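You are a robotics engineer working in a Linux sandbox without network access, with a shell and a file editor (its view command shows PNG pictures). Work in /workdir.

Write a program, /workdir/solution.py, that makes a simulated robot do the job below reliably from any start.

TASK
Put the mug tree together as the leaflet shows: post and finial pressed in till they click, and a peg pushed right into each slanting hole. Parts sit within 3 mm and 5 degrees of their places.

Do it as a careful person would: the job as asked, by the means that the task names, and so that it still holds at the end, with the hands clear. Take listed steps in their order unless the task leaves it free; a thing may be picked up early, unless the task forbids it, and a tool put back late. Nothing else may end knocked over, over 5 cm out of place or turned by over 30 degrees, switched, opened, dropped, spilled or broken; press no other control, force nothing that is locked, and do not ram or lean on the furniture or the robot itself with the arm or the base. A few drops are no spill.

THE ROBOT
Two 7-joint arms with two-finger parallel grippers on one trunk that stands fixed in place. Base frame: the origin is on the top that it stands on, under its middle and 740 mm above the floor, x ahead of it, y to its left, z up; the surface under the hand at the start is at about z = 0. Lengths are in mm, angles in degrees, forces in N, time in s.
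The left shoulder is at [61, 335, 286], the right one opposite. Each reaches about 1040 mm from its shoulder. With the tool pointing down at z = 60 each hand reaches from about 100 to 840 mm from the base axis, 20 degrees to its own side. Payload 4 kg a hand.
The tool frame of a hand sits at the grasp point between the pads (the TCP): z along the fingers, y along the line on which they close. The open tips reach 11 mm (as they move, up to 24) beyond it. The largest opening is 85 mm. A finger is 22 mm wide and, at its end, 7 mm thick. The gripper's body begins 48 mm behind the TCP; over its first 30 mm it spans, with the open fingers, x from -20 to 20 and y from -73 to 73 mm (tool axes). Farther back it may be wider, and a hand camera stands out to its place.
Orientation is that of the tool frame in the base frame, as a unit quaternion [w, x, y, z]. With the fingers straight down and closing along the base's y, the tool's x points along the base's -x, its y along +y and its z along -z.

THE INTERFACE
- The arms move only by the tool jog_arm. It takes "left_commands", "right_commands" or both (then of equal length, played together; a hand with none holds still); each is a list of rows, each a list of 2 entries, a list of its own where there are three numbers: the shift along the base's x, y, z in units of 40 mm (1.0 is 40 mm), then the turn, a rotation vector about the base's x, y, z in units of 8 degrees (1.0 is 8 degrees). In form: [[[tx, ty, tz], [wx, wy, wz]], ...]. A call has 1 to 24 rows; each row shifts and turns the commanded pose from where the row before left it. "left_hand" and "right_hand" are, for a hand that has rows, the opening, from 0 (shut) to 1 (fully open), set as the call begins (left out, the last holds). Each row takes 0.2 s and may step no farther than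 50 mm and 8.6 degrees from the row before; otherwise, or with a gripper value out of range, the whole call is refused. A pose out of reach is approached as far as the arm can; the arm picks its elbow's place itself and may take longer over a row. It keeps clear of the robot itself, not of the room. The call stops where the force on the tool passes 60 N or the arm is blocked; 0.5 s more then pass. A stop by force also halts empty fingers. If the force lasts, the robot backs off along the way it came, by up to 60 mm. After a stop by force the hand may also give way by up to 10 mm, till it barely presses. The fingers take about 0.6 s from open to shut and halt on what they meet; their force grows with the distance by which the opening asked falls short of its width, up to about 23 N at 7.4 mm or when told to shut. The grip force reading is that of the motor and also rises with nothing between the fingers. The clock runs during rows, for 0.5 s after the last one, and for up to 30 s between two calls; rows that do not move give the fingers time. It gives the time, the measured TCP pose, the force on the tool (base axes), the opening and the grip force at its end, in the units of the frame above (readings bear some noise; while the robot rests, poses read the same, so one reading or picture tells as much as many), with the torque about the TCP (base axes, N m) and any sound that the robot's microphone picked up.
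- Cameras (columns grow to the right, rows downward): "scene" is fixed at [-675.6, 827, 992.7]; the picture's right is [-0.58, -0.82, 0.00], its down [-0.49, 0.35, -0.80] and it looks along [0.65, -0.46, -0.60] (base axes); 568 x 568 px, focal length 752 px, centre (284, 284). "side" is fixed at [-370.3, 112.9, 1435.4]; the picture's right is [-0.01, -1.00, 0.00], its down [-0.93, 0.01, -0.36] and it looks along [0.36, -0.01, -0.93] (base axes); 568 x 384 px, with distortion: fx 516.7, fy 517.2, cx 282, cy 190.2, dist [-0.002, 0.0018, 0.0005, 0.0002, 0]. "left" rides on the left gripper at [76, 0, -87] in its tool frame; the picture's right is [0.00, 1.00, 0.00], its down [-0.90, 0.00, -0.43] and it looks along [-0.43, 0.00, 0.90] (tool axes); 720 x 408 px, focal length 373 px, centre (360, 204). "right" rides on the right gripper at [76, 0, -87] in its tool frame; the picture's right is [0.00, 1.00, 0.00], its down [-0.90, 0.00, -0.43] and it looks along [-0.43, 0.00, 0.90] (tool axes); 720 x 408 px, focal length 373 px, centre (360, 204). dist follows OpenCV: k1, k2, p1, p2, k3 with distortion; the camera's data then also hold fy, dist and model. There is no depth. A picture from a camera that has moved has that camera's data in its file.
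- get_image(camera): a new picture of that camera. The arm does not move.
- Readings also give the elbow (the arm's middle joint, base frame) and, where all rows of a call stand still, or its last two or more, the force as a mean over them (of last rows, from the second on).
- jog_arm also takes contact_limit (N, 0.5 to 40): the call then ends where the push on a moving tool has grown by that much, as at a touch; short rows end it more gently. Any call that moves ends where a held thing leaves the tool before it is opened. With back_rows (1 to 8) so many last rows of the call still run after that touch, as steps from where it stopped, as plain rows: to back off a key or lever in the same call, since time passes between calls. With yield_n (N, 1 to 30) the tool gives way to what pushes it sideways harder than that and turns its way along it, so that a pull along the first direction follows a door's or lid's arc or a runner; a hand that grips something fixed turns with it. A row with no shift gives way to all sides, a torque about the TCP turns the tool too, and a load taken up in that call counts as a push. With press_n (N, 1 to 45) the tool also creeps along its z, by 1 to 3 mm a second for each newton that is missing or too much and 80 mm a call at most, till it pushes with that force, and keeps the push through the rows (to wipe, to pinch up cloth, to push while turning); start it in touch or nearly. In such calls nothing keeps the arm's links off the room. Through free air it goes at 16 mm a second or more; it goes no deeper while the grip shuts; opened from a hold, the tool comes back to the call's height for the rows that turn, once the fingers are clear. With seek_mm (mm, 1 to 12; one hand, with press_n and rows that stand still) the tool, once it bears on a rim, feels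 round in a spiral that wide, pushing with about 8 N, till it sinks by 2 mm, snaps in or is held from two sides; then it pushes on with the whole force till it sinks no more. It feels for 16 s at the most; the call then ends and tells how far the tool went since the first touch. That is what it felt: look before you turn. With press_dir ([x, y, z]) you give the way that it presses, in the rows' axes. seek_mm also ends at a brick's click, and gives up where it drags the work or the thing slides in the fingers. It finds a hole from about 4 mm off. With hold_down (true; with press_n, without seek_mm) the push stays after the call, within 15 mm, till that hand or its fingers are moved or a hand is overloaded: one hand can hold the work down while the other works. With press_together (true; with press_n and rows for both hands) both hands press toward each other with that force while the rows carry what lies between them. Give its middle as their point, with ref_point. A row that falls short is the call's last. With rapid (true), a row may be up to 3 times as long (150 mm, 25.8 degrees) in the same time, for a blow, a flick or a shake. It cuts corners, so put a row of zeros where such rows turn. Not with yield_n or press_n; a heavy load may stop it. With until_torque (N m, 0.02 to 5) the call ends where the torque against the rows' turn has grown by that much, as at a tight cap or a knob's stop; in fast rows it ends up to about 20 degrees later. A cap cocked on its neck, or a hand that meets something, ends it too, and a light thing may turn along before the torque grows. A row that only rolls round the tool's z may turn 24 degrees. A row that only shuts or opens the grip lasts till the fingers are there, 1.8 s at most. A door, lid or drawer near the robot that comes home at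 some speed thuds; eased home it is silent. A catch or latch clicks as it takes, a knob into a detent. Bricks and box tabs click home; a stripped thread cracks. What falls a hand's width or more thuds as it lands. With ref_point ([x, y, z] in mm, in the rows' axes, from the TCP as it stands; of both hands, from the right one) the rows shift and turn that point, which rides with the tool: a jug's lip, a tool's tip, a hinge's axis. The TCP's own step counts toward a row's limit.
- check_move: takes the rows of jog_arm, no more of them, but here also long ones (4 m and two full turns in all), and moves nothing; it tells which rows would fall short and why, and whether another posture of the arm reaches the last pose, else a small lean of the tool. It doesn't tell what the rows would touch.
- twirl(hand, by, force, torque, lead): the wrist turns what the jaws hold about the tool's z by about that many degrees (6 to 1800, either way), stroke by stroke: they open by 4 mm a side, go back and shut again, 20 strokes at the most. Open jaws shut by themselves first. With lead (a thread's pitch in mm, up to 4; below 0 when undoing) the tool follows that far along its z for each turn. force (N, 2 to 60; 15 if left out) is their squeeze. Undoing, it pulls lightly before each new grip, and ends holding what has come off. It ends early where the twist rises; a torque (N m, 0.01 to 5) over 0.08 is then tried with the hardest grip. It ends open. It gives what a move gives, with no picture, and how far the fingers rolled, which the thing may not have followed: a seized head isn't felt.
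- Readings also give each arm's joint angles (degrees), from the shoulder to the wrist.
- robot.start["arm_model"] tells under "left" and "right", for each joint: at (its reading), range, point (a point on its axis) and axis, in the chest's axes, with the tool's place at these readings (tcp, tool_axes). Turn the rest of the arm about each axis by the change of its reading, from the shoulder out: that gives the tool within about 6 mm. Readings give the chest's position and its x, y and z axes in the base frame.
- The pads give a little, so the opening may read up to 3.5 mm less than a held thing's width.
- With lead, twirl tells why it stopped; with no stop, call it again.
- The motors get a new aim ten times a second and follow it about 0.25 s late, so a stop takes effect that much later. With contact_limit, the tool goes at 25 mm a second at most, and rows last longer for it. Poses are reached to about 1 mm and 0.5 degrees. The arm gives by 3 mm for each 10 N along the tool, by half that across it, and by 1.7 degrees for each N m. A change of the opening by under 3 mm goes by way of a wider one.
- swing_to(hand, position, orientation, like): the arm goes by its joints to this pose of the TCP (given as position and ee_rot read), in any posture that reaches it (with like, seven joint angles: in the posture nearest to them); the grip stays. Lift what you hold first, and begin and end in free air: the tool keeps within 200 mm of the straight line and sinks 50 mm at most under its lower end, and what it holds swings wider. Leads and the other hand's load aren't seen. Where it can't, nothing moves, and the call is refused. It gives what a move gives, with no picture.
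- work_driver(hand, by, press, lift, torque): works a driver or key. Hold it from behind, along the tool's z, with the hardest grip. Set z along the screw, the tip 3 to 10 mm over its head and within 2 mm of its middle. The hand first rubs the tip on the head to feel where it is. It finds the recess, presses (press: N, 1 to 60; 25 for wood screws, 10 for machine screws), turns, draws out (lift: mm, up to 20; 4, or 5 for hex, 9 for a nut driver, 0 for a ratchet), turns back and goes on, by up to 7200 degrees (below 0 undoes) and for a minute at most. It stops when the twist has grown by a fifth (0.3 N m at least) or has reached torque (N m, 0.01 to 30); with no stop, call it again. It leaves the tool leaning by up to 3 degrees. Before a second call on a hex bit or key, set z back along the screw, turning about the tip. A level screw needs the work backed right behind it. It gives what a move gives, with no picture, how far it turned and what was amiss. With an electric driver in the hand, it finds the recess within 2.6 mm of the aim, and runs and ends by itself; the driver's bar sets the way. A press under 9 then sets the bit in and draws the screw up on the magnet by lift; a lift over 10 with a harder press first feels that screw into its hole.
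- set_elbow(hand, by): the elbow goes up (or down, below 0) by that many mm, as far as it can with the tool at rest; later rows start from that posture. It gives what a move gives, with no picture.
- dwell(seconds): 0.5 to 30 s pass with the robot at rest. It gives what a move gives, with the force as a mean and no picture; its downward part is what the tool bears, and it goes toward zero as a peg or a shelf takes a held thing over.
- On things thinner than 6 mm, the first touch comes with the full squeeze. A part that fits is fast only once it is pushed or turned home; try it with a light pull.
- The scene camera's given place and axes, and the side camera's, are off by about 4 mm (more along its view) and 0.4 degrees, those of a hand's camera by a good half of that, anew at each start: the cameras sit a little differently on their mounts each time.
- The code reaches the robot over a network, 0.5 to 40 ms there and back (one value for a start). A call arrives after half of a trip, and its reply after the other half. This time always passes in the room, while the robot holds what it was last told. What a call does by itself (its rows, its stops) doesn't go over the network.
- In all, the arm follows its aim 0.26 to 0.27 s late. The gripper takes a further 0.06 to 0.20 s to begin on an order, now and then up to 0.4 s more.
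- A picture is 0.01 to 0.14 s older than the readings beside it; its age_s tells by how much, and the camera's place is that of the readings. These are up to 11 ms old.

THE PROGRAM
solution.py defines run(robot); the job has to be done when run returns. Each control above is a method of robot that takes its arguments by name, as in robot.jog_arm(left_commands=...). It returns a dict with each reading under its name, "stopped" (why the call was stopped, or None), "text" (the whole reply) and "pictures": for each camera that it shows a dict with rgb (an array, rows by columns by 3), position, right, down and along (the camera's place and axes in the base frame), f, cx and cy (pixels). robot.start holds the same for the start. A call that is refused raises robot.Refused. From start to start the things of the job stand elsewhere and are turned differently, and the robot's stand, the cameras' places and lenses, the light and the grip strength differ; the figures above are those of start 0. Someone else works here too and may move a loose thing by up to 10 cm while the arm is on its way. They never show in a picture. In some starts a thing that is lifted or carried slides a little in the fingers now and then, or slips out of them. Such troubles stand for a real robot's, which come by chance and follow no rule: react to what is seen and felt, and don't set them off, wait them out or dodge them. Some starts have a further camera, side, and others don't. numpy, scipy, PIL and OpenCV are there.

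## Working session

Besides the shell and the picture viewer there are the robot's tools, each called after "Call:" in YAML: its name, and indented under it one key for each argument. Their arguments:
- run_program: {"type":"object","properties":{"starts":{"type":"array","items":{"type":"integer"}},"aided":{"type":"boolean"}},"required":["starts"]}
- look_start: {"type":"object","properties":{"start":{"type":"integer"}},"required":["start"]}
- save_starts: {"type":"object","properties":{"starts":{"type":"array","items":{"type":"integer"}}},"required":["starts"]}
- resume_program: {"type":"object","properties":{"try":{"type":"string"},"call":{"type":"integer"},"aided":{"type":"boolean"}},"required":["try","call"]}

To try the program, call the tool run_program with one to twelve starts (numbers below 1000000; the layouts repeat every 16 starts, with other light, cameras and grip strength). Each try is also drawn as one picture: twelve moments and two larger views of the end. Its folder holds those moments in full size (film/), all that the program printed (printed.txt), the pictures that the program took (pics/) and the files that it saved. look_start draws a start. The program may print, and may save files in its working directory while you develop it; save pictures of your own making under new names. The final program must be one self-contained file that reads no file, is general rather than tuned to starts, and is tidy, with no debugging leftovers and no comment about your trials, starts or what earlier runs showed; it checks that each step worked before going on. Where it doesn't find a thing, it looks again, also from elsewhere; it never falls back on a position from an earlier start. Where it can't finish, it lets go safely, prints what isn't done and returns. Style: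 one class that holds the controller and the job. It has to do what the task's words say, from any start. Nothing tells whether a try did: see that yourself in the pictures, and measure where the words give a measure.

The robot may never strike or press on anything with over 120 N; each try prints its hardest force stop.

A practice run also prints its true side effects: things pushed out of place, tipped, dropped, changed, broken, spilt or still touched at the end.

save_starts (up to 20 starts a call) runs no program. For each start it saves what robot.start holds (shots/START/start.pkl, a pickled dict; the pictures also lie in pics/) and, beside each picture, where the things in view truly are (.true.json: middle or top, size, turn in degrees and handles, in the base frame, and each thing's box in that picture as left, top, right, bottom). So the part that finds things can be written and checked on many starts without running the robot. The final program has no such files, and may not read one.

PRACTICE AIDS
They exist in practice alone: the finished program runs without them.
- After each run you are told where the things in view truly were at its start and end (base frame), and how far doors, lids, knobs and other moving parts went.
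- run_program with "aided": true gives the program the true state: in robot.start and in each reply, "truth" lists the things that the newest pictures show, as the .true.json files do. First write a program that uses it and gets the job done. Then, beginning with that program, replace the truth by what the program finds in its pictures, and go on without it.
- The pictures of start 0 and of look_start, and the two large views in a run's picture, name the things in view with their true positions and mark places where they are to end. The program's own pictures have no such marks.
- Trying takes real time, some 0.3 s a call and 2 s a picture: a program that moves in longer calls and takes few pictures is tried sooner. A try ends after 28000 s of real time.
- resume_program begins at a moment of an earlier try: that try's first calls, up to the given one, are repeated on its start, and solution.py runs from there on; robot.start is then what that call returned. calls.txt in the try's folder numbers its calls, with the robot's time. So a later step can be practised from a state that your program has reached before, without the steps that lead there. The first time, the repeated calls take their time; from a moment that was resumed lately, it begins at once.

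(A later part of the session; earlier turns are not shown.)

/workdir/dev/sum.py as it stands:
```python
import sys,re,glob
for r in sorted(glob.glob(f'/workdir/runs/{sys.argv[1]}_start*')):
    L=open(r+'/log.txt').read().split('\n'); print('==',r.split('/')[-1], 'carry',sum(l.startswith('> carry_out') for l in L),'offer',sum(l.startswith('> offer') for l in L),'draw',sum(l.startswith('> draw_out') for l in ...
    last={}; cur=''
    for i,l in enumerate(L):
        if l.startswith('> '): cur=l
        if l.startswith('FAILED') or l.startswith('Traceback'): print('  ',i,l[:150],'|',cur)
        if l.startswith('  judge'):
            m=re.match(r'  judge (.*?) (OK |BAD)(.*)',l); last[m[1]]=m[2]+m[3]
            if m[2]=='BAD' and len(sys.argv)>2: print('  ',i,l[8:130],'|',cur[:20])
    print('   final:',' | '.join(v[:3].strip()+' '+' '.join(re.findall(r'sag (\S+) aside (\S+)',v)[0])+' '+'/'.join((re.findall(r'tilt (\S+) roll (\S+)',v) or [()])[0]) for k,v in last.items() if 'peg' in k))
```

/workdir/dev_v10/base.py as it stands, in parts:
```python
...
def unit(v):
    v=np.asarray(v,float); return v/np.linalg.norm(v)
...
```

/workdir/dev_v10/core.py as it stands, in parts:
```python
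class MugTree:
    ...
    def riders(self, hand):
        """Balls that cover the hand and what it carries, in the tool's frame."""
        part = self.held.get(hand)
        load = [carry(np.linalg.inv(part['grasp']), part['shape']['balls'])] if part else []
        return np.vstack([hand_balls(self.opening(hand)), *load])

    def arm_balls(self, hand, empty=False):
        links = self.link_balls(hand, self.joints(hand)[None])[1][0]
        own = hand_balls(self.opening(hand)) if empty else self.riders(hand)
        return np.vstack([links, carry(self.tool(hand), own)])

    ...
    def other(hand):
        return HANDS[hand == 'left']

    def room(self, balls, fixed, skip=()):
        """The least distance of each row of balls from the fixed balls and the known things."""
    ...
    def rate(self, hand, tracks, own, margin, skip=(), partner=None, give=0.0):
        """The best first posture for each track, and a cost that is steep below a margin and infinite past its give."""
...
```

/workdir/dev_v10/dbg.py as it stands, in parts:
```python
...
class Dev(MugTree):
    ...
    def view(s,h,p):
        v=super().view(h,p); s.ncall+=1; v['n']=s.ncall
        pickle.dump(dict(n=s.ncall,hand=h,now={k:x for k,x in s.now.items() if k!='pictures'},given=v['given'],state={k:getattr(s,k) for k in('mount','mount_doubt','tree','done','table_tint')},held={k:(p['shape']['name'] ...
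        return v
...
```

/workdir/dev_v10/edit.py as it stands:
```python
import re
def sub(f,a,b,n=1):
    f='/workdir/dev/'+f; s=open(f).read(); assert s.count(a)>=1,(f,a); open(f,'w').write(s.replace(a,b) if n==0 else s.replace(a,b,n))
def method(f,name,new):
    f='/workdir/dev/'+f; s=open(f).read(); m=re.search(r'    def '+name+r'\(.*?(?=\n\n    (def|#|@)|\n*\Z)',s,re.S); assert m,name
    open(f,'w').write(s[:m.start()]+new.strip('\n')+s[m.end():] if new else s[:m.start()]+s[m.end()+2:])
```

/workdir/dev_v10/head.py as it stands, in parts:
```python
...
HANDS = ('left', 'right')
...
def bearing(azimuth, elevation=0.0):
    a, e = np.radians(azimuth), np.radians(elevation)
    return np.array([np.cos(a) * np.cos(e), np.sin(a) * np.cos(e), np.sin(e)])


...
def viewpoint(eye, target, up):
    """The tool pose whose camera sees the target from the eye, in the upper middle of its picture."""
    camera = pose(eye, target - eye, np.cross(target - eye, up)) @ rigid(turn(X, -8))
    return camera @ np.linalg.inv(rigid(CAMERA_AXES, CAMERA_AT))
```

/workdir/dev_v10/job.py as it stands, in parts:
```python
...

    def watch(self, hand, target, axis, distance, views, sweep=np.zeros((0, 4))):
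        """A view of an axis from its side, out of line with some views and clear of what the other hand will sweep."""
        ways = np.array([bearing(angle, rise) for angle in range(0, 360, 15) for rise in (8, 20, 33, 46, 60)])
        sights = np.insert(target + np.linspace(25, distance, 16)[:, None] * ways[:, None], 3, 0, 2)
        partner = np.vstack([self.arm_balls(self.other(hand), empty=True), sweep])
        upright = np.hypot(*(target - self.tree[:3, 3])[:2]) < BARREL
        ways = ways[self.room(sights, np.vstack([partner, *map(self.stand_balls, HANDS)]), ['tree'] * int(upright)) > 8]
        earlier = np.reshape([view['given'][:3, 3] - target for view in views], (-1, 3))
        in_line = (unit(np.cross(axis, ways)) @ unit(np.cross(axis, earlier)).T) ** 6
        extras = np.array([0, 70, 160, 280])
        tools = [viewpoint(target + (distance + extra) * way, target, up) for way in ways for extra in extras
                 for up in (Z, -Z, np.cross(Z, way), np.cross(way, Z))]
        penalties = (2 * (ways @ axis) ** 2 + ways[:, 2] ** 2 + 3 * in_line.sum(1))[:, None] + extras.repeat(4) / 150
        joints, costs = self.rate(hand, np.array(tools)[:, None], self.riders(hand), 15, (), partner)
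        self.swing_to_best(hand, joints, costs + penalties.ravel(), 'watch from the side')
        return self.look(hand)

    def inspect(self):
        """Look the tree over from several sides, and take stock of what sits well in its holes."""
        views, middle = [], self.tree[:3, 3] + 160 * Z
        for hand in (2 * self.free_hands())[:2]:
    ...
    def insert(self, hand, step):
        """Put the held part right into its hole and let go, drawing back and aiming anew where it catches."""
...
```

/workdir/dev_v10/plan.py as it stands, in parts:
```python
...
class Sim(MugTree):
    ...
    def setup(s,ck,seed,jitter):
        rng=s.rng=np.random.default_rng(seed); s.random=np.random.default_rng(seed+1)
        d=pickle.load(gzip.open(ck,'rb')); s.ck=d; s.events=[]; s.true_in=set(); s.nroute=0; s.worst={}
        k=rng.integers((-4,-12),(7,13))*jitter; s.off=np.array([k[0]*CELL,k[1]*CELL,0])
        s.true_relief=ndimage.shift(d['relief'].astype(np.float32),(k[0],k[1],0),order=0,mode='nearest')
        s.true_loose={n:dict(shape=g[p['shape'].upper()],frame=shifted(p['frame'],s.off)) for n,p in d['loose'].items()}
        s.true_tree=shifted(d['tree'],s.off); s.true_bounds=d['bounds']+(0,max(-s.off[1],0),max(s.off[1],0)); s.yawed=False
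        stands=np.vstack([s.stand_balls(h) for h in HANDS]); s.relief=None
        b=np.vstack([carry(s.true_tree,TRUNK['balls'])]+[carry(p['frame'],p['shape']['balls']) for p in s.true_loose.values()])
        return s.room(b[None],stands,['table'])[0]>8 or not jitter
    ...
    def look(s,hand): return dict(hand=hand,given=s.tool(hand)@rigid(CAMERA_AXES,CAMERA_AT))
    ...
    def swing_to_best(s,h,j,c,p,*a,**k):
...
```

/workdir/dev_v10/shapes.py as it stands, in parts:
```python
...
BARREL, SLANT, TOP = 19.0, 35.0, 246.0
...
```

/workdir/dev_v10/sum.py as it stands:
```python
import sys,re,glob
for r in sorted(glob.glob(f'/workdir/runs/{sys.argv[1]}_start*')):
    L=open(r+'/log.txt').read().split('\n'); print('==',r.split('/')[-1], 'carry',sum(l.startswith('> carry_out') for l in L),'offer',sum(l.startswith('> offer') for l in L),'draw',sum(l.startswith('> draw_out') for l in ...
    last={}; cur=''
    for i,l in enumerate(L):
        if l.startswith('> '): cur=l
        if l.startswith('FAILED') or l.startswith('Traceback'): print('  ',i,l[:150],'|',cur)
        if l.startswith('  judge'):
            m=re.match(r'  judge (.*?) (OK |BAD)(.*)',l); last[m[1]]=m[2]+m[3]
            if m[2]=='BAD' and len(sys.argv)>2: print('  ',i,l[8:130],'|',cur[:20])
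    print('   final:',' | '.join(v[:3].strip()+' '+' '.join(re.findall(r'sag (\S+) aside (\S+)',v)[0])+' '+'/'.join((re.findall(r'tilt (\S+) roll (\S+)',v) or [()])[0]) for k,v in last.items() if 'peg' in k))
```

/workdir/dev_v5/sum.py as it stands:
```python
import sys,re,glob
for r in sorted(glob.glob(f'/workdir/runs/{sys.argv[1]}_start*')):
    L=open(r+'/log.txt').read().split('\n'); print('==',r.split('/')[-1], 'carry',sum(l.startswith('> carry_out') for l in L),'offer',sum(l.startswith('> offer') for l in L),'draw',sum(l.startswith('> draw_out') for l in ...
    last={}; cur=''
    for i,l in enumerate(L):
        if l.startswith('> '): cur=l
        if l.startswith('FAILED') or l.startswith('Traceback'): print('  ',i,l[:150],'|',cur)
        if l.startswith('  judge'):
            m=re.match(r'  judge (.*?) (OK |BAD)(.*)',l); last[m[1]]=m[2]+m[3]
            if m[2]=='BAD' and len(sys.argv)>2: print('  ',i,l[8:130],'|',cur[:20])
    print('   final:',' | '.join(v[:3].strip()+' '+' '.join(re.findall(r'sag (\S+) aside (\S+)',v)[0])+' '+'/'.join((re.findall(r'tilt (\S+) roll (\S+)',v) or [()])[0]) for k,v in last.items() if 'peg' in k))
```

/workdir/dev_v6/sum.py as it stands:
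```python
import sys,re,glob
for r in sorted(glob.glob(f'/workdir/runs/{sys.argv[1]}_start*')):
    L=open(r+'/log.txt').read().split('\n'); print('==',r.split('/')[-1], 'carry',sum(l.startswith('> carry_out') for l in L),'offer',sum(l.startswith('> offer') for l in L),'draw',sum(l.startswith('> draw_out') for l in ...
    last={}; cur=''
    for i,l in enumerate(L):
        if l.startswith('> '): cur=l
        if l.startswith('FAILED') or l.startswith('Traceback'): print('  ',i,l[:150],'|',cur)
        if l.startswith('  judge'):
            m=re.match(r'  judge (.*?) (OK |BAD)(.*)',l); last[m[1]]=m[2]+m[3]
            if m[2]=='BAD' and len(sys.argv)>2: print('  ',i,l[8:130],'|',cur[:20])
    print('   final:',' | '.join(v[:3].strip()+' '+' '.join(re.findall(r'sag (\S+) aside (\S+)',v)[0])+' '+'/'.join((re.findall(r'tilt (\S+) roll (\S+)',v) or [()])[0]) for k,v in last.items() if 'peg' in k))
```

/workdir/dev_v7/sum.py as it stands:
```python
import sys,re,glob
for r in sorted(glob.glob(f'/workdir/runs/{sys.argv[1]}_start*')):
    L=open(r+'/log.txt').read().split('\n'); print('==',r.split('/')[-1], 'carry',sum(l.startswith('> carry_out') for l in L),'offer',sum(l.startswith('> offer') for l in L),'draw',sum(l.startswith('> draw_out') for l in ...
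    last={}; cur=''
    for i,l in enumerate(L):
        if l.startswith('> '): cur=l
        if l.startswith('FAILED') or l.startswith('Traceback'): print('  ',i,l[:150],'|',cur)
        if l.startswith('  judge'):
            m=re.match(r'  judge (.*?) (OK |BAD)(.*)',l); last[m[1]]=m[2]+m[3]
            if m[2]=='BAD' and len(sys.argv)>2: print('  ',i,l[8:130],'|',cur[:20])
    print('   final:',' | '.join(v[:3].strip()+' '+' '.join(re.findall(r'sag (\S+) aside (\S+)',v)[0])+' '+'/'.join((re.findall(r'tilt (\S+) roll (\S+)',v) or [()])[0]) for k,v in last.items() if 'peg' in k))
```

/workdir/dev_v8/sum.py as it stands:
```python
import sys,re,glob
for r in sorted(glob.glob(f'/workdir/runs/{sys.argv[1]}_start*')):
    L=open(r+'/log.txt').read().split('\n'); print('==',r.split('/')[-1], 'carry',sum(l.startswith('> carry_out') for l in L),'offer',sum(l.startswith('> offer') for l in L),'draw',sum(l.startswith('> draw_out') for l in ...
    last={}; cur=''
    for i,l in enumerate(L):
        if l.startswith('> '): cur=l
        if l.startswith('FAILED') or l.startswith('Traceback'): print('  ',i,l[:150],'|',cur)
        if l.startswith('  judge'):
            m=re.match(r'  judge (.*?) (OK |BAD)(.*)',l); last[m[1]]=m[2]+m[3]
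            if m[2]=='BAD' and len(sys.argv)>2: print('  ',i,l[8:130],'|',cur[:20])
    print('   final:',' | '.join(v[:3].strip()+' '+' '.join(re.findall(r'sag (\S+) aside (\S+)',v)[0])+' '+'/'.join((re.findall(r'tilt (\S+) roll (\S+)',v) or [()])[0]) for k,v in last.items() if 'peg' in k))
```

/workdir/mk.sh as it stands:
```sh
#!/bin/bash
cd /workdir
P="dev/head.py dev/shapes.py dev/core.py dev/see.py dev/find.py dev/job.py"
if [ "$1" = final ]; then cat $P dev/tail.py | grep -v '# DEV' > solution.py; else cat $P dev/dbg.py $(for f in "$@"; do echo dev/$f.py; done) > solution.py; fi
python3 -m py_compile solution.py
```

```bash
cd /workdir; python3 - <<'E'
import sys; sys.path.insert(0,'/workdir/dev')
from edit import *
method('job.py','watch','''    def watch(self, hand, target, axis, distance, views, sweep=np.zeros((0, 4))):
        """A view of an axis from its side, out of line with some views and clear of what the other hand will sweep."""
        ways = np.array([bearing(angle, rise) for angle in range(0, 360, 15) for rise in (8, 20, 33, 46, 60)])
        sights = np.insert(target + np.linspace(25, distance, 16)[:, None] * ways[:, None], 3, 0, 2)
        standing = np.vstack([self.arm_balls(self.other(hand), empty=True), *map(self.stand_balls, HANDS)])
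        skip = ['tree'] if np.hypot(*(target - self.tree[:3, 3])[:2]) < BARREL else []
        clear = self.room(sights, standing, skip) > 8
        ways, hidden_later = ways[clear], self.room(sights, sweep, skip)[clear] < 8
        earlier = np.reshape([view['given'][:3, 3] - target for view in views], (-1, 3))
        in_line = (unit(np.cross(axis, ways)) @ unit(np.cross(axis, earlier)).T) ** 6
        penalties = 2 * (ways @ axis) ** 2 + ways[:, 2] ** 2 + 3 * in_line.sum(1) + 3 * hidden_later
        extras = np.array([0, 70, 160, 280])
        tools = [viewpoint(target + (distance + extra) * way, target, up) for way in ways for extra in extras
                 for up in (Z, -Z, np.cross(Z, way), np.cross(way, Z))]
        partner = np.vstack([self.arm_balls(self.other(hand), empty=True), sweep])
        joints, costs = self.rate(hand, np.array(tools)[:, None], self.riders(hand), 15, (), partner)
        costs += np.add.outer(penalties, extras.repeat(4) / 150).ravel()
        self.swing_to_best(hand, joints, costs, 'watch from the side')
        return self.look(hand)
''')
E
git diff --no-index --stat dev_v10/job.py dev/job.py; sed -n 14,42p dev/job.py; pkill -f plan.py; cp dev/{head,shapes,core,see,find,job}.py /tmp/snap; cd dev; (SRC=/tmp/snap python3 plan.py l 15 95 47 111 143 175 207 239 > /tmp/a1 2>&1 &) ; SRC=/tmp/snap python3 plan.py l 31 63 79 127 159 191 223 255 > /tmp/a2 2>&1; sleep 15; cut -c1-400 /tmp/a1 /tmp/a2
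```

```text
        self.go_to_any(hand, tools, abs(tools[:, 0, 1]) - np.minimum(apart, 250) / 150, 'look over the table')
        return self.look(hand)

    def watch(self, hand, target, axis, distance, views, sweep=np.zeros((0, 4))):
        """A view of an axis from its side, out of line with some views and clear of what the other hand will sweep."""
        ways = np.array([bearing(angle, rise) for angle in range(0, 360, 15) for rise in (8, 20, 33, 46, 60)])
        sights = np.insert(target + np.linspace(25, distance, 16)[:, None] * ways[:, None], 3, 0, 2)
        standing = np.vstack([self.arm_balls(self.other(hand), empty=True), *map(self.stand_balls, HANDS)])
        skip = ['tree'] if np.hypot(*(target - self.tree[:3, 3])[:2]) < BARREL else []
        clear = self.room(sights, standing, skip) > 8
        ways, hidden_later = ways[clear], self.room(sights, sweep, skip)[clear] < 8
        earlier = np.reshape([view['given'][:3, 3] - target for view in views], (-1, 3))
        in_line = (unit(np.cross(axis, ways)) @ unit(np.cross(axis, earlier)).T) ** 6
        penalties = 2 * (ways @ axis) ** 2 + ways[:, 2] ** 2 + 3 * in_line.sum(1) + 3 * hidden_later
        extras = np.array([0, 70, 160, 280])
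        tools = [viewpoint(target + (distance + extra) * way, target, up) for way in ways for extra in extras
                 for up in (Z, -Z, np.cross(Z, way), np.cross(way, Z))]
        partner = np.vstack([self.arm_balls(self.other(hand), empty=True), sweep])
        joints, costs = self.rate(hand, np.array(tools)[:, None], self.riders(hand), 15, (), partner)
        costs += np.add.outer(penalties, extras.repeat(4) / 150).ravel()
        self.swing_to_best(hand, joints, costs, 'watch from the side')
        return self.look(hand)

    def inspect(self):
        """Look the tree over from several sides, and take stock of what sits well in its holes."""
        views, middle = [], self.tree[:3, 3] + 160 * Z
        for hand in (2 * self.free_hands())[:2]:
            for _ in range(2 if self.done - {'post'} else 1):
                views.append(self.watch(hand, middle, Z, 280, views))
  15 L15 tree [ 204. -442.] OK   swings 133 turns 1 cpu 27 route 3s [(73, 7), (1, 0), (0, 0)] watch 16 6.0  ['turn 1 [ 20. -35.]'] 60/70 42/87 43/79 56/83 87/54 88/84 61/56 37/82
  95 L15 tree [ 184. -417.] OK   swings 154 turns 1 cpu 32 route 3s [(86, 6), (2, 0), (0, 0)] watch 33 4.3  ['turn 1 [40. -0.]'] 75/70 66/81 23/77 70/79 80/84 50/79 56/85 79/59 43/70 68/79
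  47 L15 tree [ 219. -387.] OK   swings 127 turns 1 cpu 22 route 2s [(77, 16), (1, 0), (0, 0)] watch 26 2.2  ['turn 1 [40. -0.]'] 75/70 84/81 84/81 48/69 51/77 45/75 77/81 59/81 48/82
 111 L15 tree [ 194. -467.] OK   swings 124 turns 1 cpu 19 route 5s [(73, 12), (1, 5), (0, 1)] watch 21 4.6  ['turn 1 [0. 0.]', 'noroute right take the lower peg 2 1s'] 75/70 61/82 81/89 51/79 22/48 83/82 36/68 44/82
 143 L15 tree [ 209. -382.] OK   swings 165 turns 1 cpu 27 route 3s [(95, 8), (1, 0), (0, 0)] watch 19 5.0  ['turn 1 [ 20. -35.]'] 75/70 49/74 68/88 58/68 76/68 76/68 20/47 88/71 79/71 40/62 48/70 42/87
 175 L15 tree [ 219. -447.] OK   swings 162 turns 1 cpu 23 route 3s [(91, 7), (1, 2), (0, 0)] watch 19 4.4  ['turn 1 [-0.  0.]'] 90/70 64/82 65/82 55/88 26/52 33/72 65/88 38/63 48/87 49/70 47/82
 207 L15 tree [ 209. -442.] OK   swings 143 turns 1 cpu 23 route 3s [(81, 9), (1, 0), (0, 0)] watch 60 2.7  ['turn 1 [40. -0.]'] 45/70 46/90 78/88 61/82 46/74 67/81 64/82 61/70 60/74 46/70
 239 L15 tree [ 209. -467.] OK   swings 116 turns 1 cpu 20 route 2s [(77, 7), (1, 0), (0, 0)] watch 40 3.8  ['turn 1 [-0. -0.]'] 75/70 77/90 58/90 68/88 70/79 66/64 42/81 66/81 43/70
  31 L15 tree [ 219. -397.] OK   swings 156 turns 1 cpu 28 route 3s [(92, 4), (0, 0), (0, 0)] watch 28 4.1  ['turn 1 [40.  0.]'] 75/70 69/80 24/78 69/90 60/80 46/74 17/88 53/80 72/74 44/82 71/80
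  63 L15 tree [ 219. -477.] OK   swings 119 turns 0 cpu 19 route 2s [(69, 2), (0, 0), (0, 0)] watch 3 6.9   90/70 59/86 85/58 43/82 22/58 41/82 63/79 41/70
  79 L15 tree [ 209. -462.] OK   swings 122 turns 1 cpu 20 route 3s [(73, 6), (1, 0), (0, 0)] watch 23 3.8  ['turn 1 [0. 0.]'] 90/70 60/86 68/88 69/84 66/64 43/81 66/82 42/70
 127 L15 tree [ 234. -412.] OK   swings 128 turns 1 cpu 22 route 2s [(77, 6), (1, 0), (0, 0)] watch 59 2.3  ['turn 1 [40.  0.]'] 75/70 64/82 47/68 67/87 44/77 55/82 74/75 62/75 35/82
 159 L15 tree [ 229. -382.] OK   swings 126 turns 1 cpu 22 route 2s [(73, 8), (1, 0), (0, 0)] watch 86 2.3  ['turn 1 [40.  0.]'] 75/70 66/81 52/73 60/87 48/71 50/79 60/87 43/82
 191 L15 tree [ 199. -417.] OK   swings 164 turns 1 cpu 25 route 3s [(85, 23), (1, 0), (0, 0)] watch 1 6.8  ['turn 1 [ 20. -35.]'] 45/70 72/49 88/84 72/84 23/60 73/26 44/65 64/77 55/85 42/80 38/82
 223 L15 tree [ 224. -492.] OK   swings 122 turns 1 cpu 19 route 2s [(74, 1), (0, 0), (0, 0)] watch 33 5.5  ['turn 1 [-0. -0.]'] 90/70 83/81 52/54 40/78 69/79 37/87 59/84 47/70
 255 L15 tree [ 204. -412.] OK   swings 142 turns 1 cpu 27 route 3s [(87, 9), (1, 0), (0, 0)] watch 22 3.5  ['turn 1 [ 20. -35.]'] 75/70 44/89 90/87 32/71 53/77 49/69 37/65 47/70 56/89 56/89bash: git: command not found
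```

```bash
cd /workdir; python3 - <<'E'
import sys; sys.path.insert(0,'/workdir/dev')
from edit import *
sub('job.py',"self.rate(hand, np.array(tools)[:, None], self.riders(hand), 15, (), partner)","self.rate(hand, np.reshape(tools, (-1, 1, 4, 4)), self.riders(hand), 15, (), partner)")
sub('plan.py',"k=rng.integers((-4,-12),(7,13))*jitter;","k=(rng.integers((-4,-12),(7,13)) if s.tag<1000 else np.array([rng.integers(-10,11),rng.choice((-110,-100,-90,-50,-30,30,50,90,100))-int(d['tree'][1,3]<-300)*-100]))*jitter;")
E
cp dev/{head,shapes,core,see,find,job}.py /tmp/snap; ./mk.sh ck; cd dev; (SRC=/tmp/snap nohup python3 plan.py 1000 1032 > /tmp/plan_a.txt 2>&1 &) ; (SRC=/tmp/snap nohup python3 plan.py 1032 1064 > /tmp/plan_b.txt 2>&1 &)
```

```text
(no output)
```

Call:
run_program:
  starts: [127,131,121,117,143,147,137,123]

```text
start 127: the program ran to its end; ended at 791 s after 459 calls; force stops 0; side effects: none; picture: runs/045_start127/film.png
truly, at the start (base frame, mm): mug tree foot middle [205.0, -441.0, 11.0], turned -22.0 degrees; maple peg middle [148.0, -241.0, 45.0], turned -78.0 degrees; maple peg middle [159.0, -293.0, 45.0], turned -78.0 degrees; maple peg middle [201.0, -229.0, 45.0], turned -78.0 degrees; maple peg middle [213.0, -282.0, 45.0], turned -78.0 degrees; maple peg middle [255.0, -218.0, 45.0], turned -78.0 degrees; maple peg middle [267.0, -270.0, 45.0], turned -78.0 degrees; mug tree post middle [214.0, -722.0, 120.0], turned 105.0 degrees; maple finial middle [114.0, -778.0, 24.0], turned -180.0 degrees; leaflet middle [449.0, -496.0, 133.0], turned -80.0 degrees; leaflet middle [447.0, 70.0, 133.0], turned -90.0 degrees; yellow pen blank middle [255.0, -80.0, 40.0], turned -90.0 degrees; post board middle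 [128.0, -630.0, 9.0], turned -90.0 degrees; end bushing middle [207.0, -80.0, 27.0], turned -90.0 degrees
truly, at the end (base frame, mm): mug tree foot middle [207.0, -443.0, 11.0], turned -91.0 degrees; maple peg middle [192.0, -404.0, 219.0], turned -118.0 degrees; maple peg middle [223.0, -483.0, 219.0], turned 4.0 degrees; maple peg middle [234.0, -410.0, 165.0], turned 142.0 degrees; maple peg middle [180.0, -477.0, 165.0], turned -128.0 degrees; maple peg middle [250.0, -450.0, 112.0], turned 42.0 degrees; maple peg middle [165.0, -437.0, 111.0], turned 124.0 degrees; mug tree post middle [207.0, -443.0, 126.0], turned -9.0 degrees; maple finial middle [207.0, -443.0, 260.0], turned -31.0 degrees; leaflet middle [447.0, 70.0, 133.0], turned -90.0 degrees; yellow pen blank middle [255.0, -80.0, 40.0], turned -90.0 degrees; end bushing middle [207.0, -80.0, 27.0], turned -90.0 degrees; purple pen blank middle [255.0, 220.0, 44.0], turned -90.0 degrees; black spacer middle [159.0, -80.0, 25.0], turned -90.0 degrees; nylon washer middle [111.0, -80.0, 29.0], turned -90.0 degrees; right peg board middle [183.0, -80.0, 20.0], turned -90.0 degrees
Looking again, since the finial has slipped out of the fingers.
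The mug tree is put together.

start 131: the program ran to its end; ended at 737 s after 427 calls; force stops 0; side effects: none; picture: runs/045_start131/film.png
truly, at the start (base frame, mm): mug tree foot middle [202.0, 56.0, 11.0], turned 14.0 degrees; maple peg middle [179.0, 243.0, 45.0], turned -84.0 degrees; maple peg middle [184.0, 189.0, 45.0], turned -84.0 degrees; maple peg middle [234.0, 249.0, 45.0], turned -84.0 degrees; maple peg middle [239.0, 195.0, 45.0], turned -84.0 degrees; maple peg middle [288.0, 254.0, 45.0], turned -84.0 degrees; maple peg middle [294.0, 201.0, 45.0], turned -84.0 degrees; mug tree post middle [350.0, 47.0, 20.0], turned 175.0 degrees; maple finial middle [123.0, -179.0, 32.0], turned -68.0 degrees; leaflet middle [447.0, 570.0, 133.0], turned -90.0 degrees; leaflet middle [471.0, 118.0, 133.0], turned -96.0 degrees; yellow pen blank middle [255.0, 420.0, 40.0], turned -90.0 degrees; end bushing middle [207.0, 420.0, 27.0], turned -90.0 degrees; post board middle [165.0, -163.0, 9.0], turned -68.0 degrees; purple pen blank middle [255.0, 720.0, 44.0], turned -90.0 degrees; dowel board middle [236.0, 222.0, 9.0], turned -84.0 degrees
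truly, at the end (base frame, mm): mug tree foot middle [205.0, 56.0, 11.0], turned -17.0 degrees; maple peg middle [168.0, 78.0, 219.0], turned -138.0 degrees; maple peg middle [242.0, 34.0, 219.0], turned 17.0 degrees; maple peg middle [204.0, 13.0, 165.0], turned 0.0 degrees; maple peg middle [205.0, 99.0, 165.0], turned -44.0 degrees; maple peg middle [168.0, 35.0, 111.0], turned -43.0 degrees; maple peg middle [242.0, 77.0, 111.0], turned -151.0 degrees; mug tree post middle [205.0, 56.0, 126.0], turned -150.0 degrees; maple finial middle [205.0, 56.0, 260.0], turned -54.0 degrees; leaflet middle [447.0, 570.0, 133.0], turned -90.0 degrees; yellow pen blank middle [255.0, 420.0, 40.0], turned -90.0 degrees; end bushing middle [207.0, 420.0, 27.0], turned -90.0 degrees; purple pen blank middle [255.0, 720.0, 44.0], turned -90.0 degrees
The mug tree is put together.

start 121: the program ran to its end; ended at 825 s after 478 calls; force stops 0; side effects: none; picture: runs/045_start121/film.png
truly, at the start (base frame, mm): mug tree foot middle [128.0, 35.0, 11.0], turned -91.0 degrees; maple peg middle [12.0, 218.0, 45.0], turned -86.0 degrees; maple peg middle [14.0, 164.0, 45.0], turned -92.0 degrees; maple peg middle [67.0, 220.0, 45.0], turned -83.0 degrees; maple peg middle [69.0, 166.0, 45.0], turned -94.0 degrees; maple peg middle [122.0, 222.0, 45.0], turned -102.0 degrees; maple peg middle [124.0, 168.0, 45.0], turned -89.0 degrees; mug tree post middle [274.0, 66.0, 21.0], turned 2.0 degrees; maple finial middle [-1.0, -151.0, 24.0], turned 111.0 degrees; leaflet middle [447.0, 570.0, 133.0], turned -90.0 degrees; leaflet middle [391.0, 107.0, 133.0], turned -90.0 degrees; purple pen blank middle [255.0, 720.0, 44.0], turned -90.0 degrees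; yellow pen blank middle [255.0, 420.0, 40.0], turned -90.0 degrees; post board middle [151.0, -132.0, 9.0], turned -82.0 degrees; end bushing middle [207.0, 420.0, 27.0], turned -90.0 degrees; left peg board middle [183.0, 720.0, 20.0], turned -90.0 degrees
truly, at the end (base frame, mm): mug tree foot middle [169.0, 39.0, 11.0], turned -122.0 degrees; maple peg middle [132.0, 61.0, 219.0], turned -80.0 degrees; maple peg middle [205.0, 17.0, 219.0], turned -145.0 degrees; maple peg middle [167.0, -4.0, 165.0], turned 17.0 degrees; maple peg middle [170.0, 82.0, 165.0], turned -139.0 degrees; maple peg middle [131.0, 19.0, 111.0], turned -44.0 degrees; maple peg middle [206.0, 60.0, 111.0], turned 135.0 degrees; mug tree post middle [169.0, 39.0, 126.0], turned 29.0 degrees; maple finial middle [169.0, 39.0, 260.0], turned 156.0 degrees; yellow pen blank middle [255.0, 420.0, 40.0], turned -90.0 degrees; leaflet middle [447.0, 570.0, 133.0], turned -90.0 degrees; end bushing middle [207.0, 420.0, 27.0], turned -90.0 degrees; black spacer middle [159.0, 420.0, 25.0], turned -90.0 degrees; purple pen blank middle [255.0, 720.0, 44.0], turned -90.0 degrees; right peg board middle [183.0, 420.0, 20.0], turned -90.0 degrees
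The mug tree is put together.

start 117: the program ran to its end; ended at 715 s after 432 calls; force stops 0; side effects: none; picture: runs/045_start117/film.png
truly, at the start (base frame, mm): mug tree foot middle [245.0, 37.0, 11.0], turned 96.0 degrees; maple peg middle [-3.0, 163.0, 45.0], turned -81.0 degrees; maple peg middle [5.0, 109.0, 45.0], turned -81.0 degrees; maple peg middle [51.0, 171.0, 45.0], turned -81.0 degrees; maple peg middle [60.0, 118.0, 45.0], turned -81.0 degrees; maple peg middle [106.0, 179.0, 45.0], turned -81.0 degrees; maple peg middle [114.0, 126.0, 45.0], turned -81.0 degrees; mug tree post middle [159.0, 18.0, 20.0], turned 0.0 degrees; maple finial middle [194.0, -158.0, 32.0], turned -80.0 degrees; leaflet middle [457.0, 58.0, 133.0], turned -93.0 degrees; leaflet middle [447.0, 570.0, 133.0], turned -90.0 degrees; post board middle [238.0, -149.0, 9.0], turned -80.0 degrees; yellow pen blank middle [255.0, 420.0, 40.0], turned -90.0 degrees; end bushing middle [207.0, 420.0, 27.0], turned -90.0 degrees
truly, at the end (base frame, mm): mug tree foot middle [246.0, 35.0, 11.0], turned 167.0 degrees; maple peg middle [285.0, 14.0, 220.0], turned 79.0 degrees; maple peg middle [208.0, 55.0, 219.0], turned -119.0 degrees; maple peg middle [245.0, 77.0, 165.0], turned -41.0 degrees; maple peg middle [247.0, -8.0, 165.0], turned -40.0 degrees; maple peg middle [209.0, 12.0, 111.0], turned -16.0 degrees; maple peg middle [283.0, 57.0, 111.0], turned -99.0 degrees; mug tree post middle [246.0, 35.0, 126.0], turned 32.0 degrees; maple finial middle [246.0, 35.0, 260.0], turned 169.0 degrees; leaflet middle [447.0, 570.0, 133.0], turned -90.0 degrees; yellow pen blank middle [255.0, 420.0, 40.0], turned -90.0 degrees; end bushing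 middle [207.0, 420.0, 27.0], turned -90.0 degrees
The mug tree is put together.

start 143: the program ran to its end; ended at 703 s after 418 calls; force stops 0; side effects: none; picture: runs/045_start143/film.png
truly, at the start (base frame, mm): mug tree foot middle [205.0, -441.0, 11.0], turned -22.0 degrees; maple peg middle [148.0, -241.0, 45.0], turned -78.0 degrees; maple peg middle [159.0, -293.0, 45.0], turned -78.0 degrees; maple peg middle [201.0, -229.0, 45.0], turned -78.0 degrees; maple peg middle [213.0, -282.0, 45.0], turned -78.0 degrees; maple peg middle [255.0, -218.0, 45.0], turned -78.0 degrees; maple peg middle [267.0, -270.0, 45.0], turned -78.0 degrees; mug tree post middle [214.0, -722.0, 120.0], turned 105.0 degrees; maple finial middle [114.0, -778.0, 24.0], turned -180.0 degrees; leaflet middle [449.0, -496.0, 133.0], turned -80.0 degrees; leaflet middle [447.0, 70.0, 133.0], turned -90.0 degrees; yellow pen blank middle [255.0, -80.0, 40.0], turned -90.0 degrees; dowel board middle [207.0, -255.0, 9.0], turned -78.0 degrees; post board middle [128.0, -630.0, 9.0], turned -90.0 degrees
truly, at the end (base frame, mm): mug tree foot middle [203.0, -440.0, 11.0], turned 58.0 degrees; maple peg middle [189.0, -399.0, 219.0], turned -116.0 degrees; maple peg middle [218.0, -480.0, 219.0], turned 3.0 degrees; maple peg middle [232.0, -408.0, 165.0], turned 156.0 degrees; maple peg middle [175.0, -472.0, 165.0], turned -41.0 degrees; maple peg middle [245.0, -448.0, 111.0], turned 98.0 degrees; maple peg middle [161.0, -432.0, 111.0], turned -101.0 degrees; mug tree post middle [203.0, -440.0, 126.0], turned 169.0 degrees; maple finial middle [203.0, -440.0, 260.0], turned -145.0 degrees; leaflet middle [447.0, 70.0, 133.0], turned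 -90.0 degrees; yellow pen blank middle [255.0, -80.0, 40.0], turned -90.0 degrees; purple pen blank middle [255.0, 220.0, 44.0], turned -90.0 degrees; black spacer middle [159.0, -80.0, 25.0], turned -90.0 degrees; nylon washer middle [111.0, -80.0, 29.0], turned -90.0 degrees; right peg board middle [183.0, -80.0, 20.0], turned -90.0 degrees; post board middle [128.0, -630.0, 9.0], turned -90.0 degrees
The mug tree is put together.

start 147: the program ran to its end; ended at 785 s after 425 calls; force stops 0; side effects: none; picture: runs/045_start147/film.png
truly, at the start (base frame, mm): mug tree foot middle [202.0, 56.0, 11.0], turned 14.0 degrees; maple peg middle [179.0, 243.0, 45.0], turned -84.0 degrees; maple peg middle [184.0, 189.0, 45.0], turned -84.0 degrees; maple peg middle [234.0, 249.0, 45.0], turned -84.0 degrees; maple peg middle [239.0, 195.0, 45.0], turned -84.0 degrees; maple peg middle [288.0, 254.0, 45.0], turned -84.0 degrees; maple peg middle [294.0, 201.0, 45.0], turned -84.0 degrees; mug tree post middle [350.0, 48.0, 20.0], turned 175.0 degrees; maple finial middle [124.0, -179.0, 32.0], turned -68.0 degrees; leaflet middle [447.0, 570.0, 133.0], turned -90.0 degrees; leaflet middle [471.0, 119.0, 133.0], turned -96.0 degrees; yellow pen blank middle [255.0, 420.0, 40.0], turned -90.0 degrees; end bushing middle [207.0, 420.0, 27.0], turned -90.0 degrees; right peg board middle [183.0, 420.0, 20.0], turned -90.0 degrees; knurled mandrel nut middle [198.0, 345.0, 8.0], turned -90.0 degrees; dowel board middle [236.0, 222.0, 9.0], turned -84.0 degrees
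truly, at the end (base frame, mm): mug tree foot middle [202.0, 54.0, 11.0], turned 14.0 degrees; maple peg middle [163.0, 37.0, 219.0], turned -82.0 degrees; maple peg middle [242.0, 71.0, 219.0], turned 110.0 degrees; maple peg middle [168.0, 79.0, 165.0], turned -82.0 degrees; maple peg middle [237.0, 29.0, 165.0], turned 71.0 degrees; maple peg middle [199.0, 11.0, 111.0], turned 12.0 degrees; maple peg middle [206.0, 97.0, 111.0], turned -47.0 degrees; mug tree post middle [202.0, 54.0, 126.0], turned -96.0 degrees; maple finial middle [202.0, 54.0, 260.0], turned -60.0 degrees; leaflet middle [447.0, 570.0, 133.0], turned -90.0 degrees; yellow pen blank middle [255.0, 420.0, 40.0], turned -90.0 degrees; end bushing middle [207.0, 420.0, 27.0], turned -90.0 degrees
The mug tree is put together.

start 137: the program ran to its end; ended at 931 s after 542 calls; force stops 0; side effects: none; picture: runs/045_start137/film.png
truly, at the start (base frame, mm): mug tree foot middle [128.0, 35.0, 11.0], turned -91.0 degrees; maple peg middle [12.0, 218.0, 45.0], turned -86.0 degrees; maple peg middle [14.0, 164.0, 45.0], turned -92.0 degrees; maple peg middle [67.0, 220.0, 45.0], turned -83.0 degrees; maple peg middle [69.0, 166.0, 45.0], turned -94.0 degrees; maple peg middle [122.0, 222.0, 45.0], turned -102.0 degrees; maple peg middle [124.0, 168.0, 45.0], turned -89.0 degrees; mug tree post middle [274.0, 66.0, 21.0], turned 2.0 degrees; maple finial middle [-1.0, -151.0, 24.0], turned 111.0 degrees; leaflet middle [391.0, 107.0, 133.0], turned -90.0 degrees; leaflet middle [447.0, 570.0, 133.0], turned -90.0 degrees; yellow pen blank middle [255.0, 420.0, 40.0], turned -90.0 degrees; purple pen blank middle [255.0, 720.0, 44.0], turned -90.0 degrees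; end bushing middle [207.0, 420.0, 27.0], turned -90.0 degrees; post board middle [151.0, -132.0, 9.0], turned -82.0 degrees; black spacer middle [159.0, 420.0, 25.0], turned -90.0 degrees
truly, at the end (base frame, mm): mug tree foot middle [171.0, 36.0, 11.0], turned -70.0 degrees; maple peg middle [131.0, 20.0, 219.0], turned -16.0 degrees; maple peg middle [211.0, 53.0, 219.0], turned -175.0 degrees; maple peg middle [166.0, -7.0, 111.0], turned -12.0 degrees; maple peg middle [178.0, 78.0, 111.0], turned -147.0 degrees; maple peg middle [138.0, 62.0, 165.0], turned -40.0 degrees; maple peg middle [204.0, 8.0, 165.0], turned 52.0 degrees; mug tree post middle [171.0, 36.0, 126.0], turned 82.0 degrees; maple finial middle [171.0, 36.0, 260.0], turned 148.0 degrees; leaflet middle [447.0, 570.0, 133.0], turned -90.0 degrees; yellow pen blank middle [255.0, 420.0, 40.0], turned -90.0 degrees; end bushing middle [207.0, 420.0, 27.0], turned -90.0 degrees; purple pen blank middle [255.0, 720.0, 44.0], turned -90.0 degrees; black spacer middle [159.0, 420.0, 25.0], turned -90.0 degrees
The mug tree is put together.

start 123: the program ran to its end; ended at 719 s after 460 calls; force stops 0; side effects: none; picture: runs/045_start123/film.png
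truly, at the start (base frame, mm): mug tree foot middle [144.0, 45.0, 11.0], turned 95.0 degrees; maple peg middle [42.0, 227.0, 45.0], turned -83.0 degrees; maple peg middle [48.0, 174.0, 45.0], turned -83.0 degrees; maple peg middle [96.0, 234.0, 45.0], turned -83.0 degrees; maple peg middle [103.0, 180.0, 45.0], turned -83.0 degrees; maple peg middle [151.0, 240.0, 45.0], turned -83.0 degrees; maple peg middle [157.0, 186.0, 45.0], turned -83.0 degrees; mug tree post middle [278.0, -48.0, 120.0], turned 140.0 degrees; maple finial middle [59.0, -107.0, 32.0], turned -87.0 degrees; leaflet middle [447.0, 570.0, 133.0], turned -90.0 degrees; leaflet middle [472.0, 75.0, 133.0], turned -84.0 degrees; purple pen blank middle [255.0, 720.0, 44.0], turned -90.0 degrees; yellow pen blank middle [255.0, 420.0, 40.0], turned -90.0 degrees; left peg board middle [183.0, 720.0, 20.0], turned -90.0 degrees; end bushing middle [207.0, 420.0, 27.0], turned -90.0 degrees; right peg board middle [183.0, 420.0, 20.0], turned -90.0 degrees
truly, at the end (base frame, mm): mug tree foot middle [147.0, 43.0, 11.0], turned 95.0 degrees; maple peg middle [150.0, 0.0, 219.0], turned 94.0 degrees; maple peg middle [108.0, 61.0, 111.0], turned -99.0 degrees; maple peg middle [143.0, 85.0, 219.0], turned -134.0 degrees; maple peg middle [112.0, 18.0, 165.0], turned -54.0 degrees; maple peg middle [182.0, 67.0, 165.0], turned 141.0 degrees; maple peg middle [186.0, 24.0, 111.0], turned 68.0 degrees; mug tree post middle [147.0, 43.0, 126.0], turned 155.0 degrees; maple finial middle [147.0, 43.0, 260.0], turned -68.0 degrees; leaflet middle [447.0, 570.0, 133.0], turned -90.0 degrees; yellow pen blank middle [255.0, 420.0, 40.0], turned -90.0 degrees; end bushing middle [207.0, 420.0, 27.0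], turned -90.0 degrees; purple pen blank middle [255.0, 720.0, 44.0], turned -90.0 degrees; black spacer middle [159.0, 420.0, 25.0], turned -90.0 degrees
The mug tree is put together.
```

```bash
cd /workdir; python3 dev/sum.py 045 v | cut -c1-220; cat /tmp/plan_a.txt /tmp/plan_b.txt | wc -l;  cat /tmp/plan_a.txt /tmp/plan_b.txt | sed 's/route.*watch \([0-9N]\)/watch \1/; s/Looking again, since //g; s/ [0-9]*\/[0-9]*//g' | cut -c1-330
```

```text
== 045_start117 carry 8 offer 8 draw 0 survey 1 inspect 4 [' 772.9273972511292 42.223987533 []']
   final: OK 3.70 +0.37  | OK 3.37 +0.11  | OK 3.43 -0.12  | OK 3.45 -0.27  | OK 3.51 -0.05  | OK 3.73 -0.73 
== 045_start121 carry 10 offer 8 draw 0 survey 1 inspect 5 [' 837.6465044021606 52.203755168 []']
   461 lower peg 2 BAD [ 0.7 -0.2  0.5] sag 4.77 aside +0.12  | > inspect call 342 t
   462 middle peg 1 BAD [0.6 0.4 0.6] sag 4.88 aside -1.42  | > inspect call 342 t
   final: OK 3.49 -0.84  | OK 3.62 +0.14  | OK 3.48 +0.82  | OK 3.35 +0.26  | OK 3.21 -0.32  | OK 3.95 -0.58 
== 045_start123 carry 9 offer 10 draw 2 survey 1 inspect 4 [' 794.6687803268433 47.957207696 []']
   561 lower peg 1 BAD [ 0.7 -0.1  0.6] sag 4.12 aside -1.03  | > inspect call 406 t
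   final: OK 3.84 +0.01  | OK 3.61 +0.25  | OK 3.35 +0.36  | OK 3.47 -0.56  | OK 3.00 -0.81  | OK 3.64 +0.18 
== 045_start127 carry 9 offer 8 draw 0 survey 2 inspect 5 [' 807.5862839221954 48.498914918 []']
   477 FAILED fetch the finial has slipped out of the fingers | > fetch finial call 349 t=574.3
   final: OK 3.62 +0.49  | OK 3.15 -0.38  | OK 3.60 +0.31  | OK 3.16 -0.00  | OK 3.34 +0.00  | OK 3.21 +0.01 
== 045_start131 carry 8 offer 8 draw 0 survey 1 inspect 4 [' 749.1457531452179 46.688797618 []']
   final: OK 3.51 -0.38  | OK 3.45 -0.33  | OK 3.44 +0.21  | OK 3.59 -0.03  | OK 3.02 +0.27  | OK 3.44 -0.39 
== 045_start137 carry 11 offer 9 draw 1 survey 1 inspect 6 [' 949.1060400009155 63.062898773 []']
   299 middle peg 1 BAD [ 0.5 -0.   0.7] sag 4.69 aside +0.25  | > slide right middle
   528 lower peg 1 BAD [ 0.5 -0.1  0.8] sag 4.65 aside -1.96  | > inspect call 388 t
   584 lower peg 2 BAD [0.6 0.3 0.7] sag 4.25 aside -0.42  | > inspect call 428 t
   final: OK 3.36 +1.06  | OK 3.56 -1.32  | OK 3.43 -0.34  | OK 3.50 +1.83  | OK 3.96 +0.45  | OK 3.84 -2.11 
== 045_start143 carry 8 offer 9 draw 1 survey 1 inspect 4 [' 772.7411625385284 40.519020813 []']
   final: OK 3.51 +0.32  | OK 3.36 -0.63  | OK 3.65 +1.37  | OK 3.49 +0.32  | OK 3.62 -0.87  | OK 3.45 -0.87 
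== 045_start147 carry 8 offer 8 draw 0 survey 1 inspect 3 [' 795.4079747200012 46.411047489 []']
   final: OK 3.50 -0.83  | OK 3.48 -1.16  | OK 3.52 +0.21  | OK 3.26 -0.93  | OK 3.53 +0.03  | OK 3.51 +1.69 
46
1000 L 8 tree [156. 481.] OK   swings 155 turns 1 cpu 22 watch 12 6.1  ['turn 1 [40.  0.]']
1001 L 9 tree [ 83. 485.] OK   swings 204 turns 1 cpu 37 watch 2 7.5 ['the left arm finds no way to take the finial.', 'the left arm finds no way to take the finial.'] ['turn 1 [40.  0.]', 'noroute left take the finial 1s', 'noroute left take the finial 1s', 'NOWAY left take the finial finial 2', 'noroute left take the finial 1s
1002 L10 tree [254. 469.] OK   swings 130 turns 0 cpu 15 watch 3 5.6  
1003 L11 tree [ 193. -405.] FAIL swings 302 turns 1 cpu 46 watch 18 3.3 ['no part for the upper peg 2 was within sight and reach.', 'no part for the upper peg 2 was within sight and reach.', 'no part for the upper peg 2 was within sight and reach.', 'no part for the upper peg 2 was within sight and reach.'] ['turn 1 [40.  0.]']
1004 L12 tree [ 165. -518.] FAIL swings 268 turns 1 cpu 39 watch 1 8.1 ['no part for the upper peg 2 was within sight and reach.', 'no part for the upper peg 2 was within sight and reach.', 'no part for the upper peg 2 was within sight and reach.', 'no part for the upper peg 2 was within sight and reach.'] ['turn 1 [-0. -0.]']
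1005 L13 tree [191. 277.] OK   swings 122 turns 1 cpu 25 watch 25 5.2  ['turn 1 [40.  0.]']
1006 L14 tree [ 169. -487.] OK   swings 123 turns 1 cpu 19 watch 38 5.8  ['turn 1 [40. -0.]']
1007 L15 tree [234. 508.] OK   swings 142 turns 0 cpu 17 watch 13 5.0  
1008 L 0 tree [175. 267.] FAIL swings 316 turns 0 cpu 95 watch 86 4.2 ['the left arm finds no way to lay the part down.', 'the left arm finds no way to put in the lower peg 2.', 'the left arm finds no way to put in the lower peg 2.', 'the left arm finds no way to put in the lower peg 2.'] ['NOWAY left put in the lower peg 2 lowe
1009 L 1 tree [ 188. -231.] OK   swings 132 turns 1 cpu 38 watch 66 3.3  ['turn 1 [20. 35.]']
1010 L 2 tree [192. 290.] OK   swings 160 turns 1 cpu 28 watch 25 3.9  ['turn 1 [40. -0.]']
1011 L 3 tree [248. 557.] OK   swings 144 turns 0 cpu 16 watch 3 8.2  
1012 L 4 tree [203. 158.] FAIL swings 308 turns 1 cpu 67 watch 60 3.1 ['no part for the finial was within sight and reach.', 'no part for the finial was within sight and reach.', 'no part for the finial was within sight and reach.', 'no part for the finial was within sight and reach.'] ['turn 1 [-0. -0.]', 'noroute right watch f
1013 L 5 tree [276. 537.] FAIL swings 354 turns 0 cpu 52 watch 0 8.0 ['the right arm finds no way to watch from the side.', 'the right arm finds no way to watch from the side.', 'the right arm finds no way to watch from the side.', 'the right arm finds no way to watch from the side.'] ['NOWAY right watch from the side lower peg 
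1014 L 6 tree [ 197. -405.] OK   swings 119 turns 1 cpu 21 watch 17 3.5  ['turn 1 [40.  0.]']
1015 L 7 tree [ 243. -128.] OK   swings 141 turns 1 cpu 26 watch 106 2.2  ['turn 1 [-0.  0.]']
1016 L 8 tree [ 206. -119.] OK   swings 155 turns 1 cpu 32 watch 60 6.4  ['turn 1 [0. 0.]', 'noroute left watch from the side 1s', 'noroute left watch from the side 1s', 'noroute left watch from the side 1s']
1017 L 9 tree [ 93. 535.] OK   swings 148 turns 1 cpu 22 watch 10 6.6  ['turn 1 [0. 0.]']
1018 L10 tree [239. 519.] OK   swings 168 turns 1 cpu 24 watch 1 4.5  ['turn 1 [-0. -0.]']
1019 L11 tree [ 93. 545.] FAIL swings 349 turns 1 cpu 52 watch 5 8.0 ['no part for the finial was within sight and reach.', 'no part for the finial was within sight and reach.', 'no part for the finial was within sight and reach.', 'no part for the finial was within sight and reach.'] ['turn 1 [-0. -0.]']
1020 L12 tree [ 235. -468.] OK   swings 137 turns 1 cpu 24 watch 18 6.0  ['turn 1 [-0.  0.]']
1021 L13 tree [ 191. -523.] OK   swings 109 turns 1 cpu 22 watch 9 6.8  ['turn 1 [-0.  0.]']
1022 L14 tree [ 209. -537.] OK   swings 145 turns 1 cpu 26 watch 1 8.1  ['turn 1 [0. 0.]']
1032 L 8 tree [186. 281.] OK   swings 138 turns 1 cpu 31 watch 14 6.6  ['turn 1 [ 20. -35.]', 'noroute right watch from the side 1s']
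1033 L 9 tree [178. 285.] FAIL swings 353 turns 0 cpu 134 watch 26 4.4 ['the left arm finds no way to put in the middle peg 2.', 'the right arm finds no way to put in the middle peg 2.', 'the right arm finds no way to put in the middle peg 2.', 'the left arm finds no way to put in the middle peg 2.'] ['noroute left put in the po
1034 L10 tree [304. 469.] OK   swings 138 turns 0 cpu 17 watch 9 5.1  ['near put in the upper peg 2 18']
1035 L11 tree [188. 295.] FAIL swings 327 turns 0 cpu 102 watch 12 5.4 ['the left arm finds no way to put in the middle peg 1.', 'the left arm finds no way to put in the middle peg 1.', 'the left arm finds no way to put in the middle peg 1.', 'the left arm finds no way to put in the middle peg 1.'] ['NOWAY left put in the middle
1036 L12 tree [ 160. -218.] OK   swings 139 turns 1 cpu 27 watch 50 3.5  ['turn 1 [40.  0.]']
1037 L13 tree [ 141. -473.] FAIL swings 42 turns 1 cpu 12 watch 4 7.6 ['the right arm finds no way to stand aside.', 'the right arm finds no way to stand aside.', 'the right arm finds no way to stand aside.', 'the right arm finds no way to stand aside.'] ['turn 1 [ 20. -35.]', 'near put in the lower peg 1 11', 'NOWAY left stand 
1038 L14 tree [ 184. -537.] OK   swings 135 turns 1 cpu 19 watch 17 6.4  ['turn 1 [ 0. -0.]']
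1039 L15 tree [204. 208.] OK   swings 138 turns 1 cpu 26 watch 79 3.3  ['turn 1 [-0. -0.]']
1040 L 0 tree [225. 267.] OK   swings 147 turns 1 cpu 24 watch 34 3.6  ['turn 1 [40.  0.]']
1041 L 1 tree [188. 519.] OK   swings 129 turns 1 cpu 17 watch 12 6.4  ['turn 1 [-0.  0.]']
1042 L 2 tree [ 177. -410.] OK   swings 138 turns 1 cpu 27 watch 4 7.0  ['turn 1 [ 20. -35.]']
1043 L 3 tree [233. 507.] OK   swings 137 turns 0 cpu 17 watch 11 6.2  
1044 L 4 tree [193. 258.] OK   swings 149 turns 1 cpu 30 watch 25 5.3  ['turn 1 [40.  0.]']
1045 L 5 tree [266. 537.] OK   swings 120 turns 0 cpu 17 watch 6 5.7  
1046 L 6 tree [197. 195.] OK   swings 163 turns 1 cpu 27 watch 48 2.6  ['turn 1 [40.  0.]']
1047 L 7 tree [193. 522.] FAIL swings 320 turns 0 cpu 41 watch 0 4.2 ['the right arm finds no way to watch from the side.', 'the right arm finds no way to watch from the side.', 'the right arm finds no way to watch from the side.', 'the right arm finds no way to watch from the side.'] ['NOWAY right watch from the side upper peg 
1048 L 8 tree [ 196. -219.] OK   swings 139 turns 1 cpu 23 watch 27 3.4  ['turn 1 [40.  0.]']
1049 L 9 tree [ 98. 485.] OK   swings 176 turns 1 cpu 38 watch 3 8.4 ['the left arm finds no way to take the finial.'] ['turn 1 [20. 35.]', 'noroute left take the finial 1s', 'noroute left take the finial 1s', 'NOWAY left take the finial finial 2', 'noroute left take the finial 1s']
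1050 L10 tree [234. 469.] OK   swings 140 turns 1 cpu 20 watch 4 6.7  ['turn 1 [-0.  0.]']
1051 L11 tree [183. 295.] OK   swings 183 turns 2 cpu 41 watch 15 7.0  ['turn 1 [40.  0.]', 'turn 4 [40. -0.]']
1052 L12 tree [ 185. -218.] OK   swings 146 turns 1 cpu 48 watch 64 3.0  ['turn 1 [20. 35.]']
1053 L13 tree [221. 177.] OK   swings 123 turns 1 cpu 28 watch 52 5.6  ['turn 1 [0. 0.]']
1054 L14 tree [ 149. -487.] OK   swings 131 turns 1 cpu 23 watch 10 6.0  ['turn 1 [40. -0.]']
```

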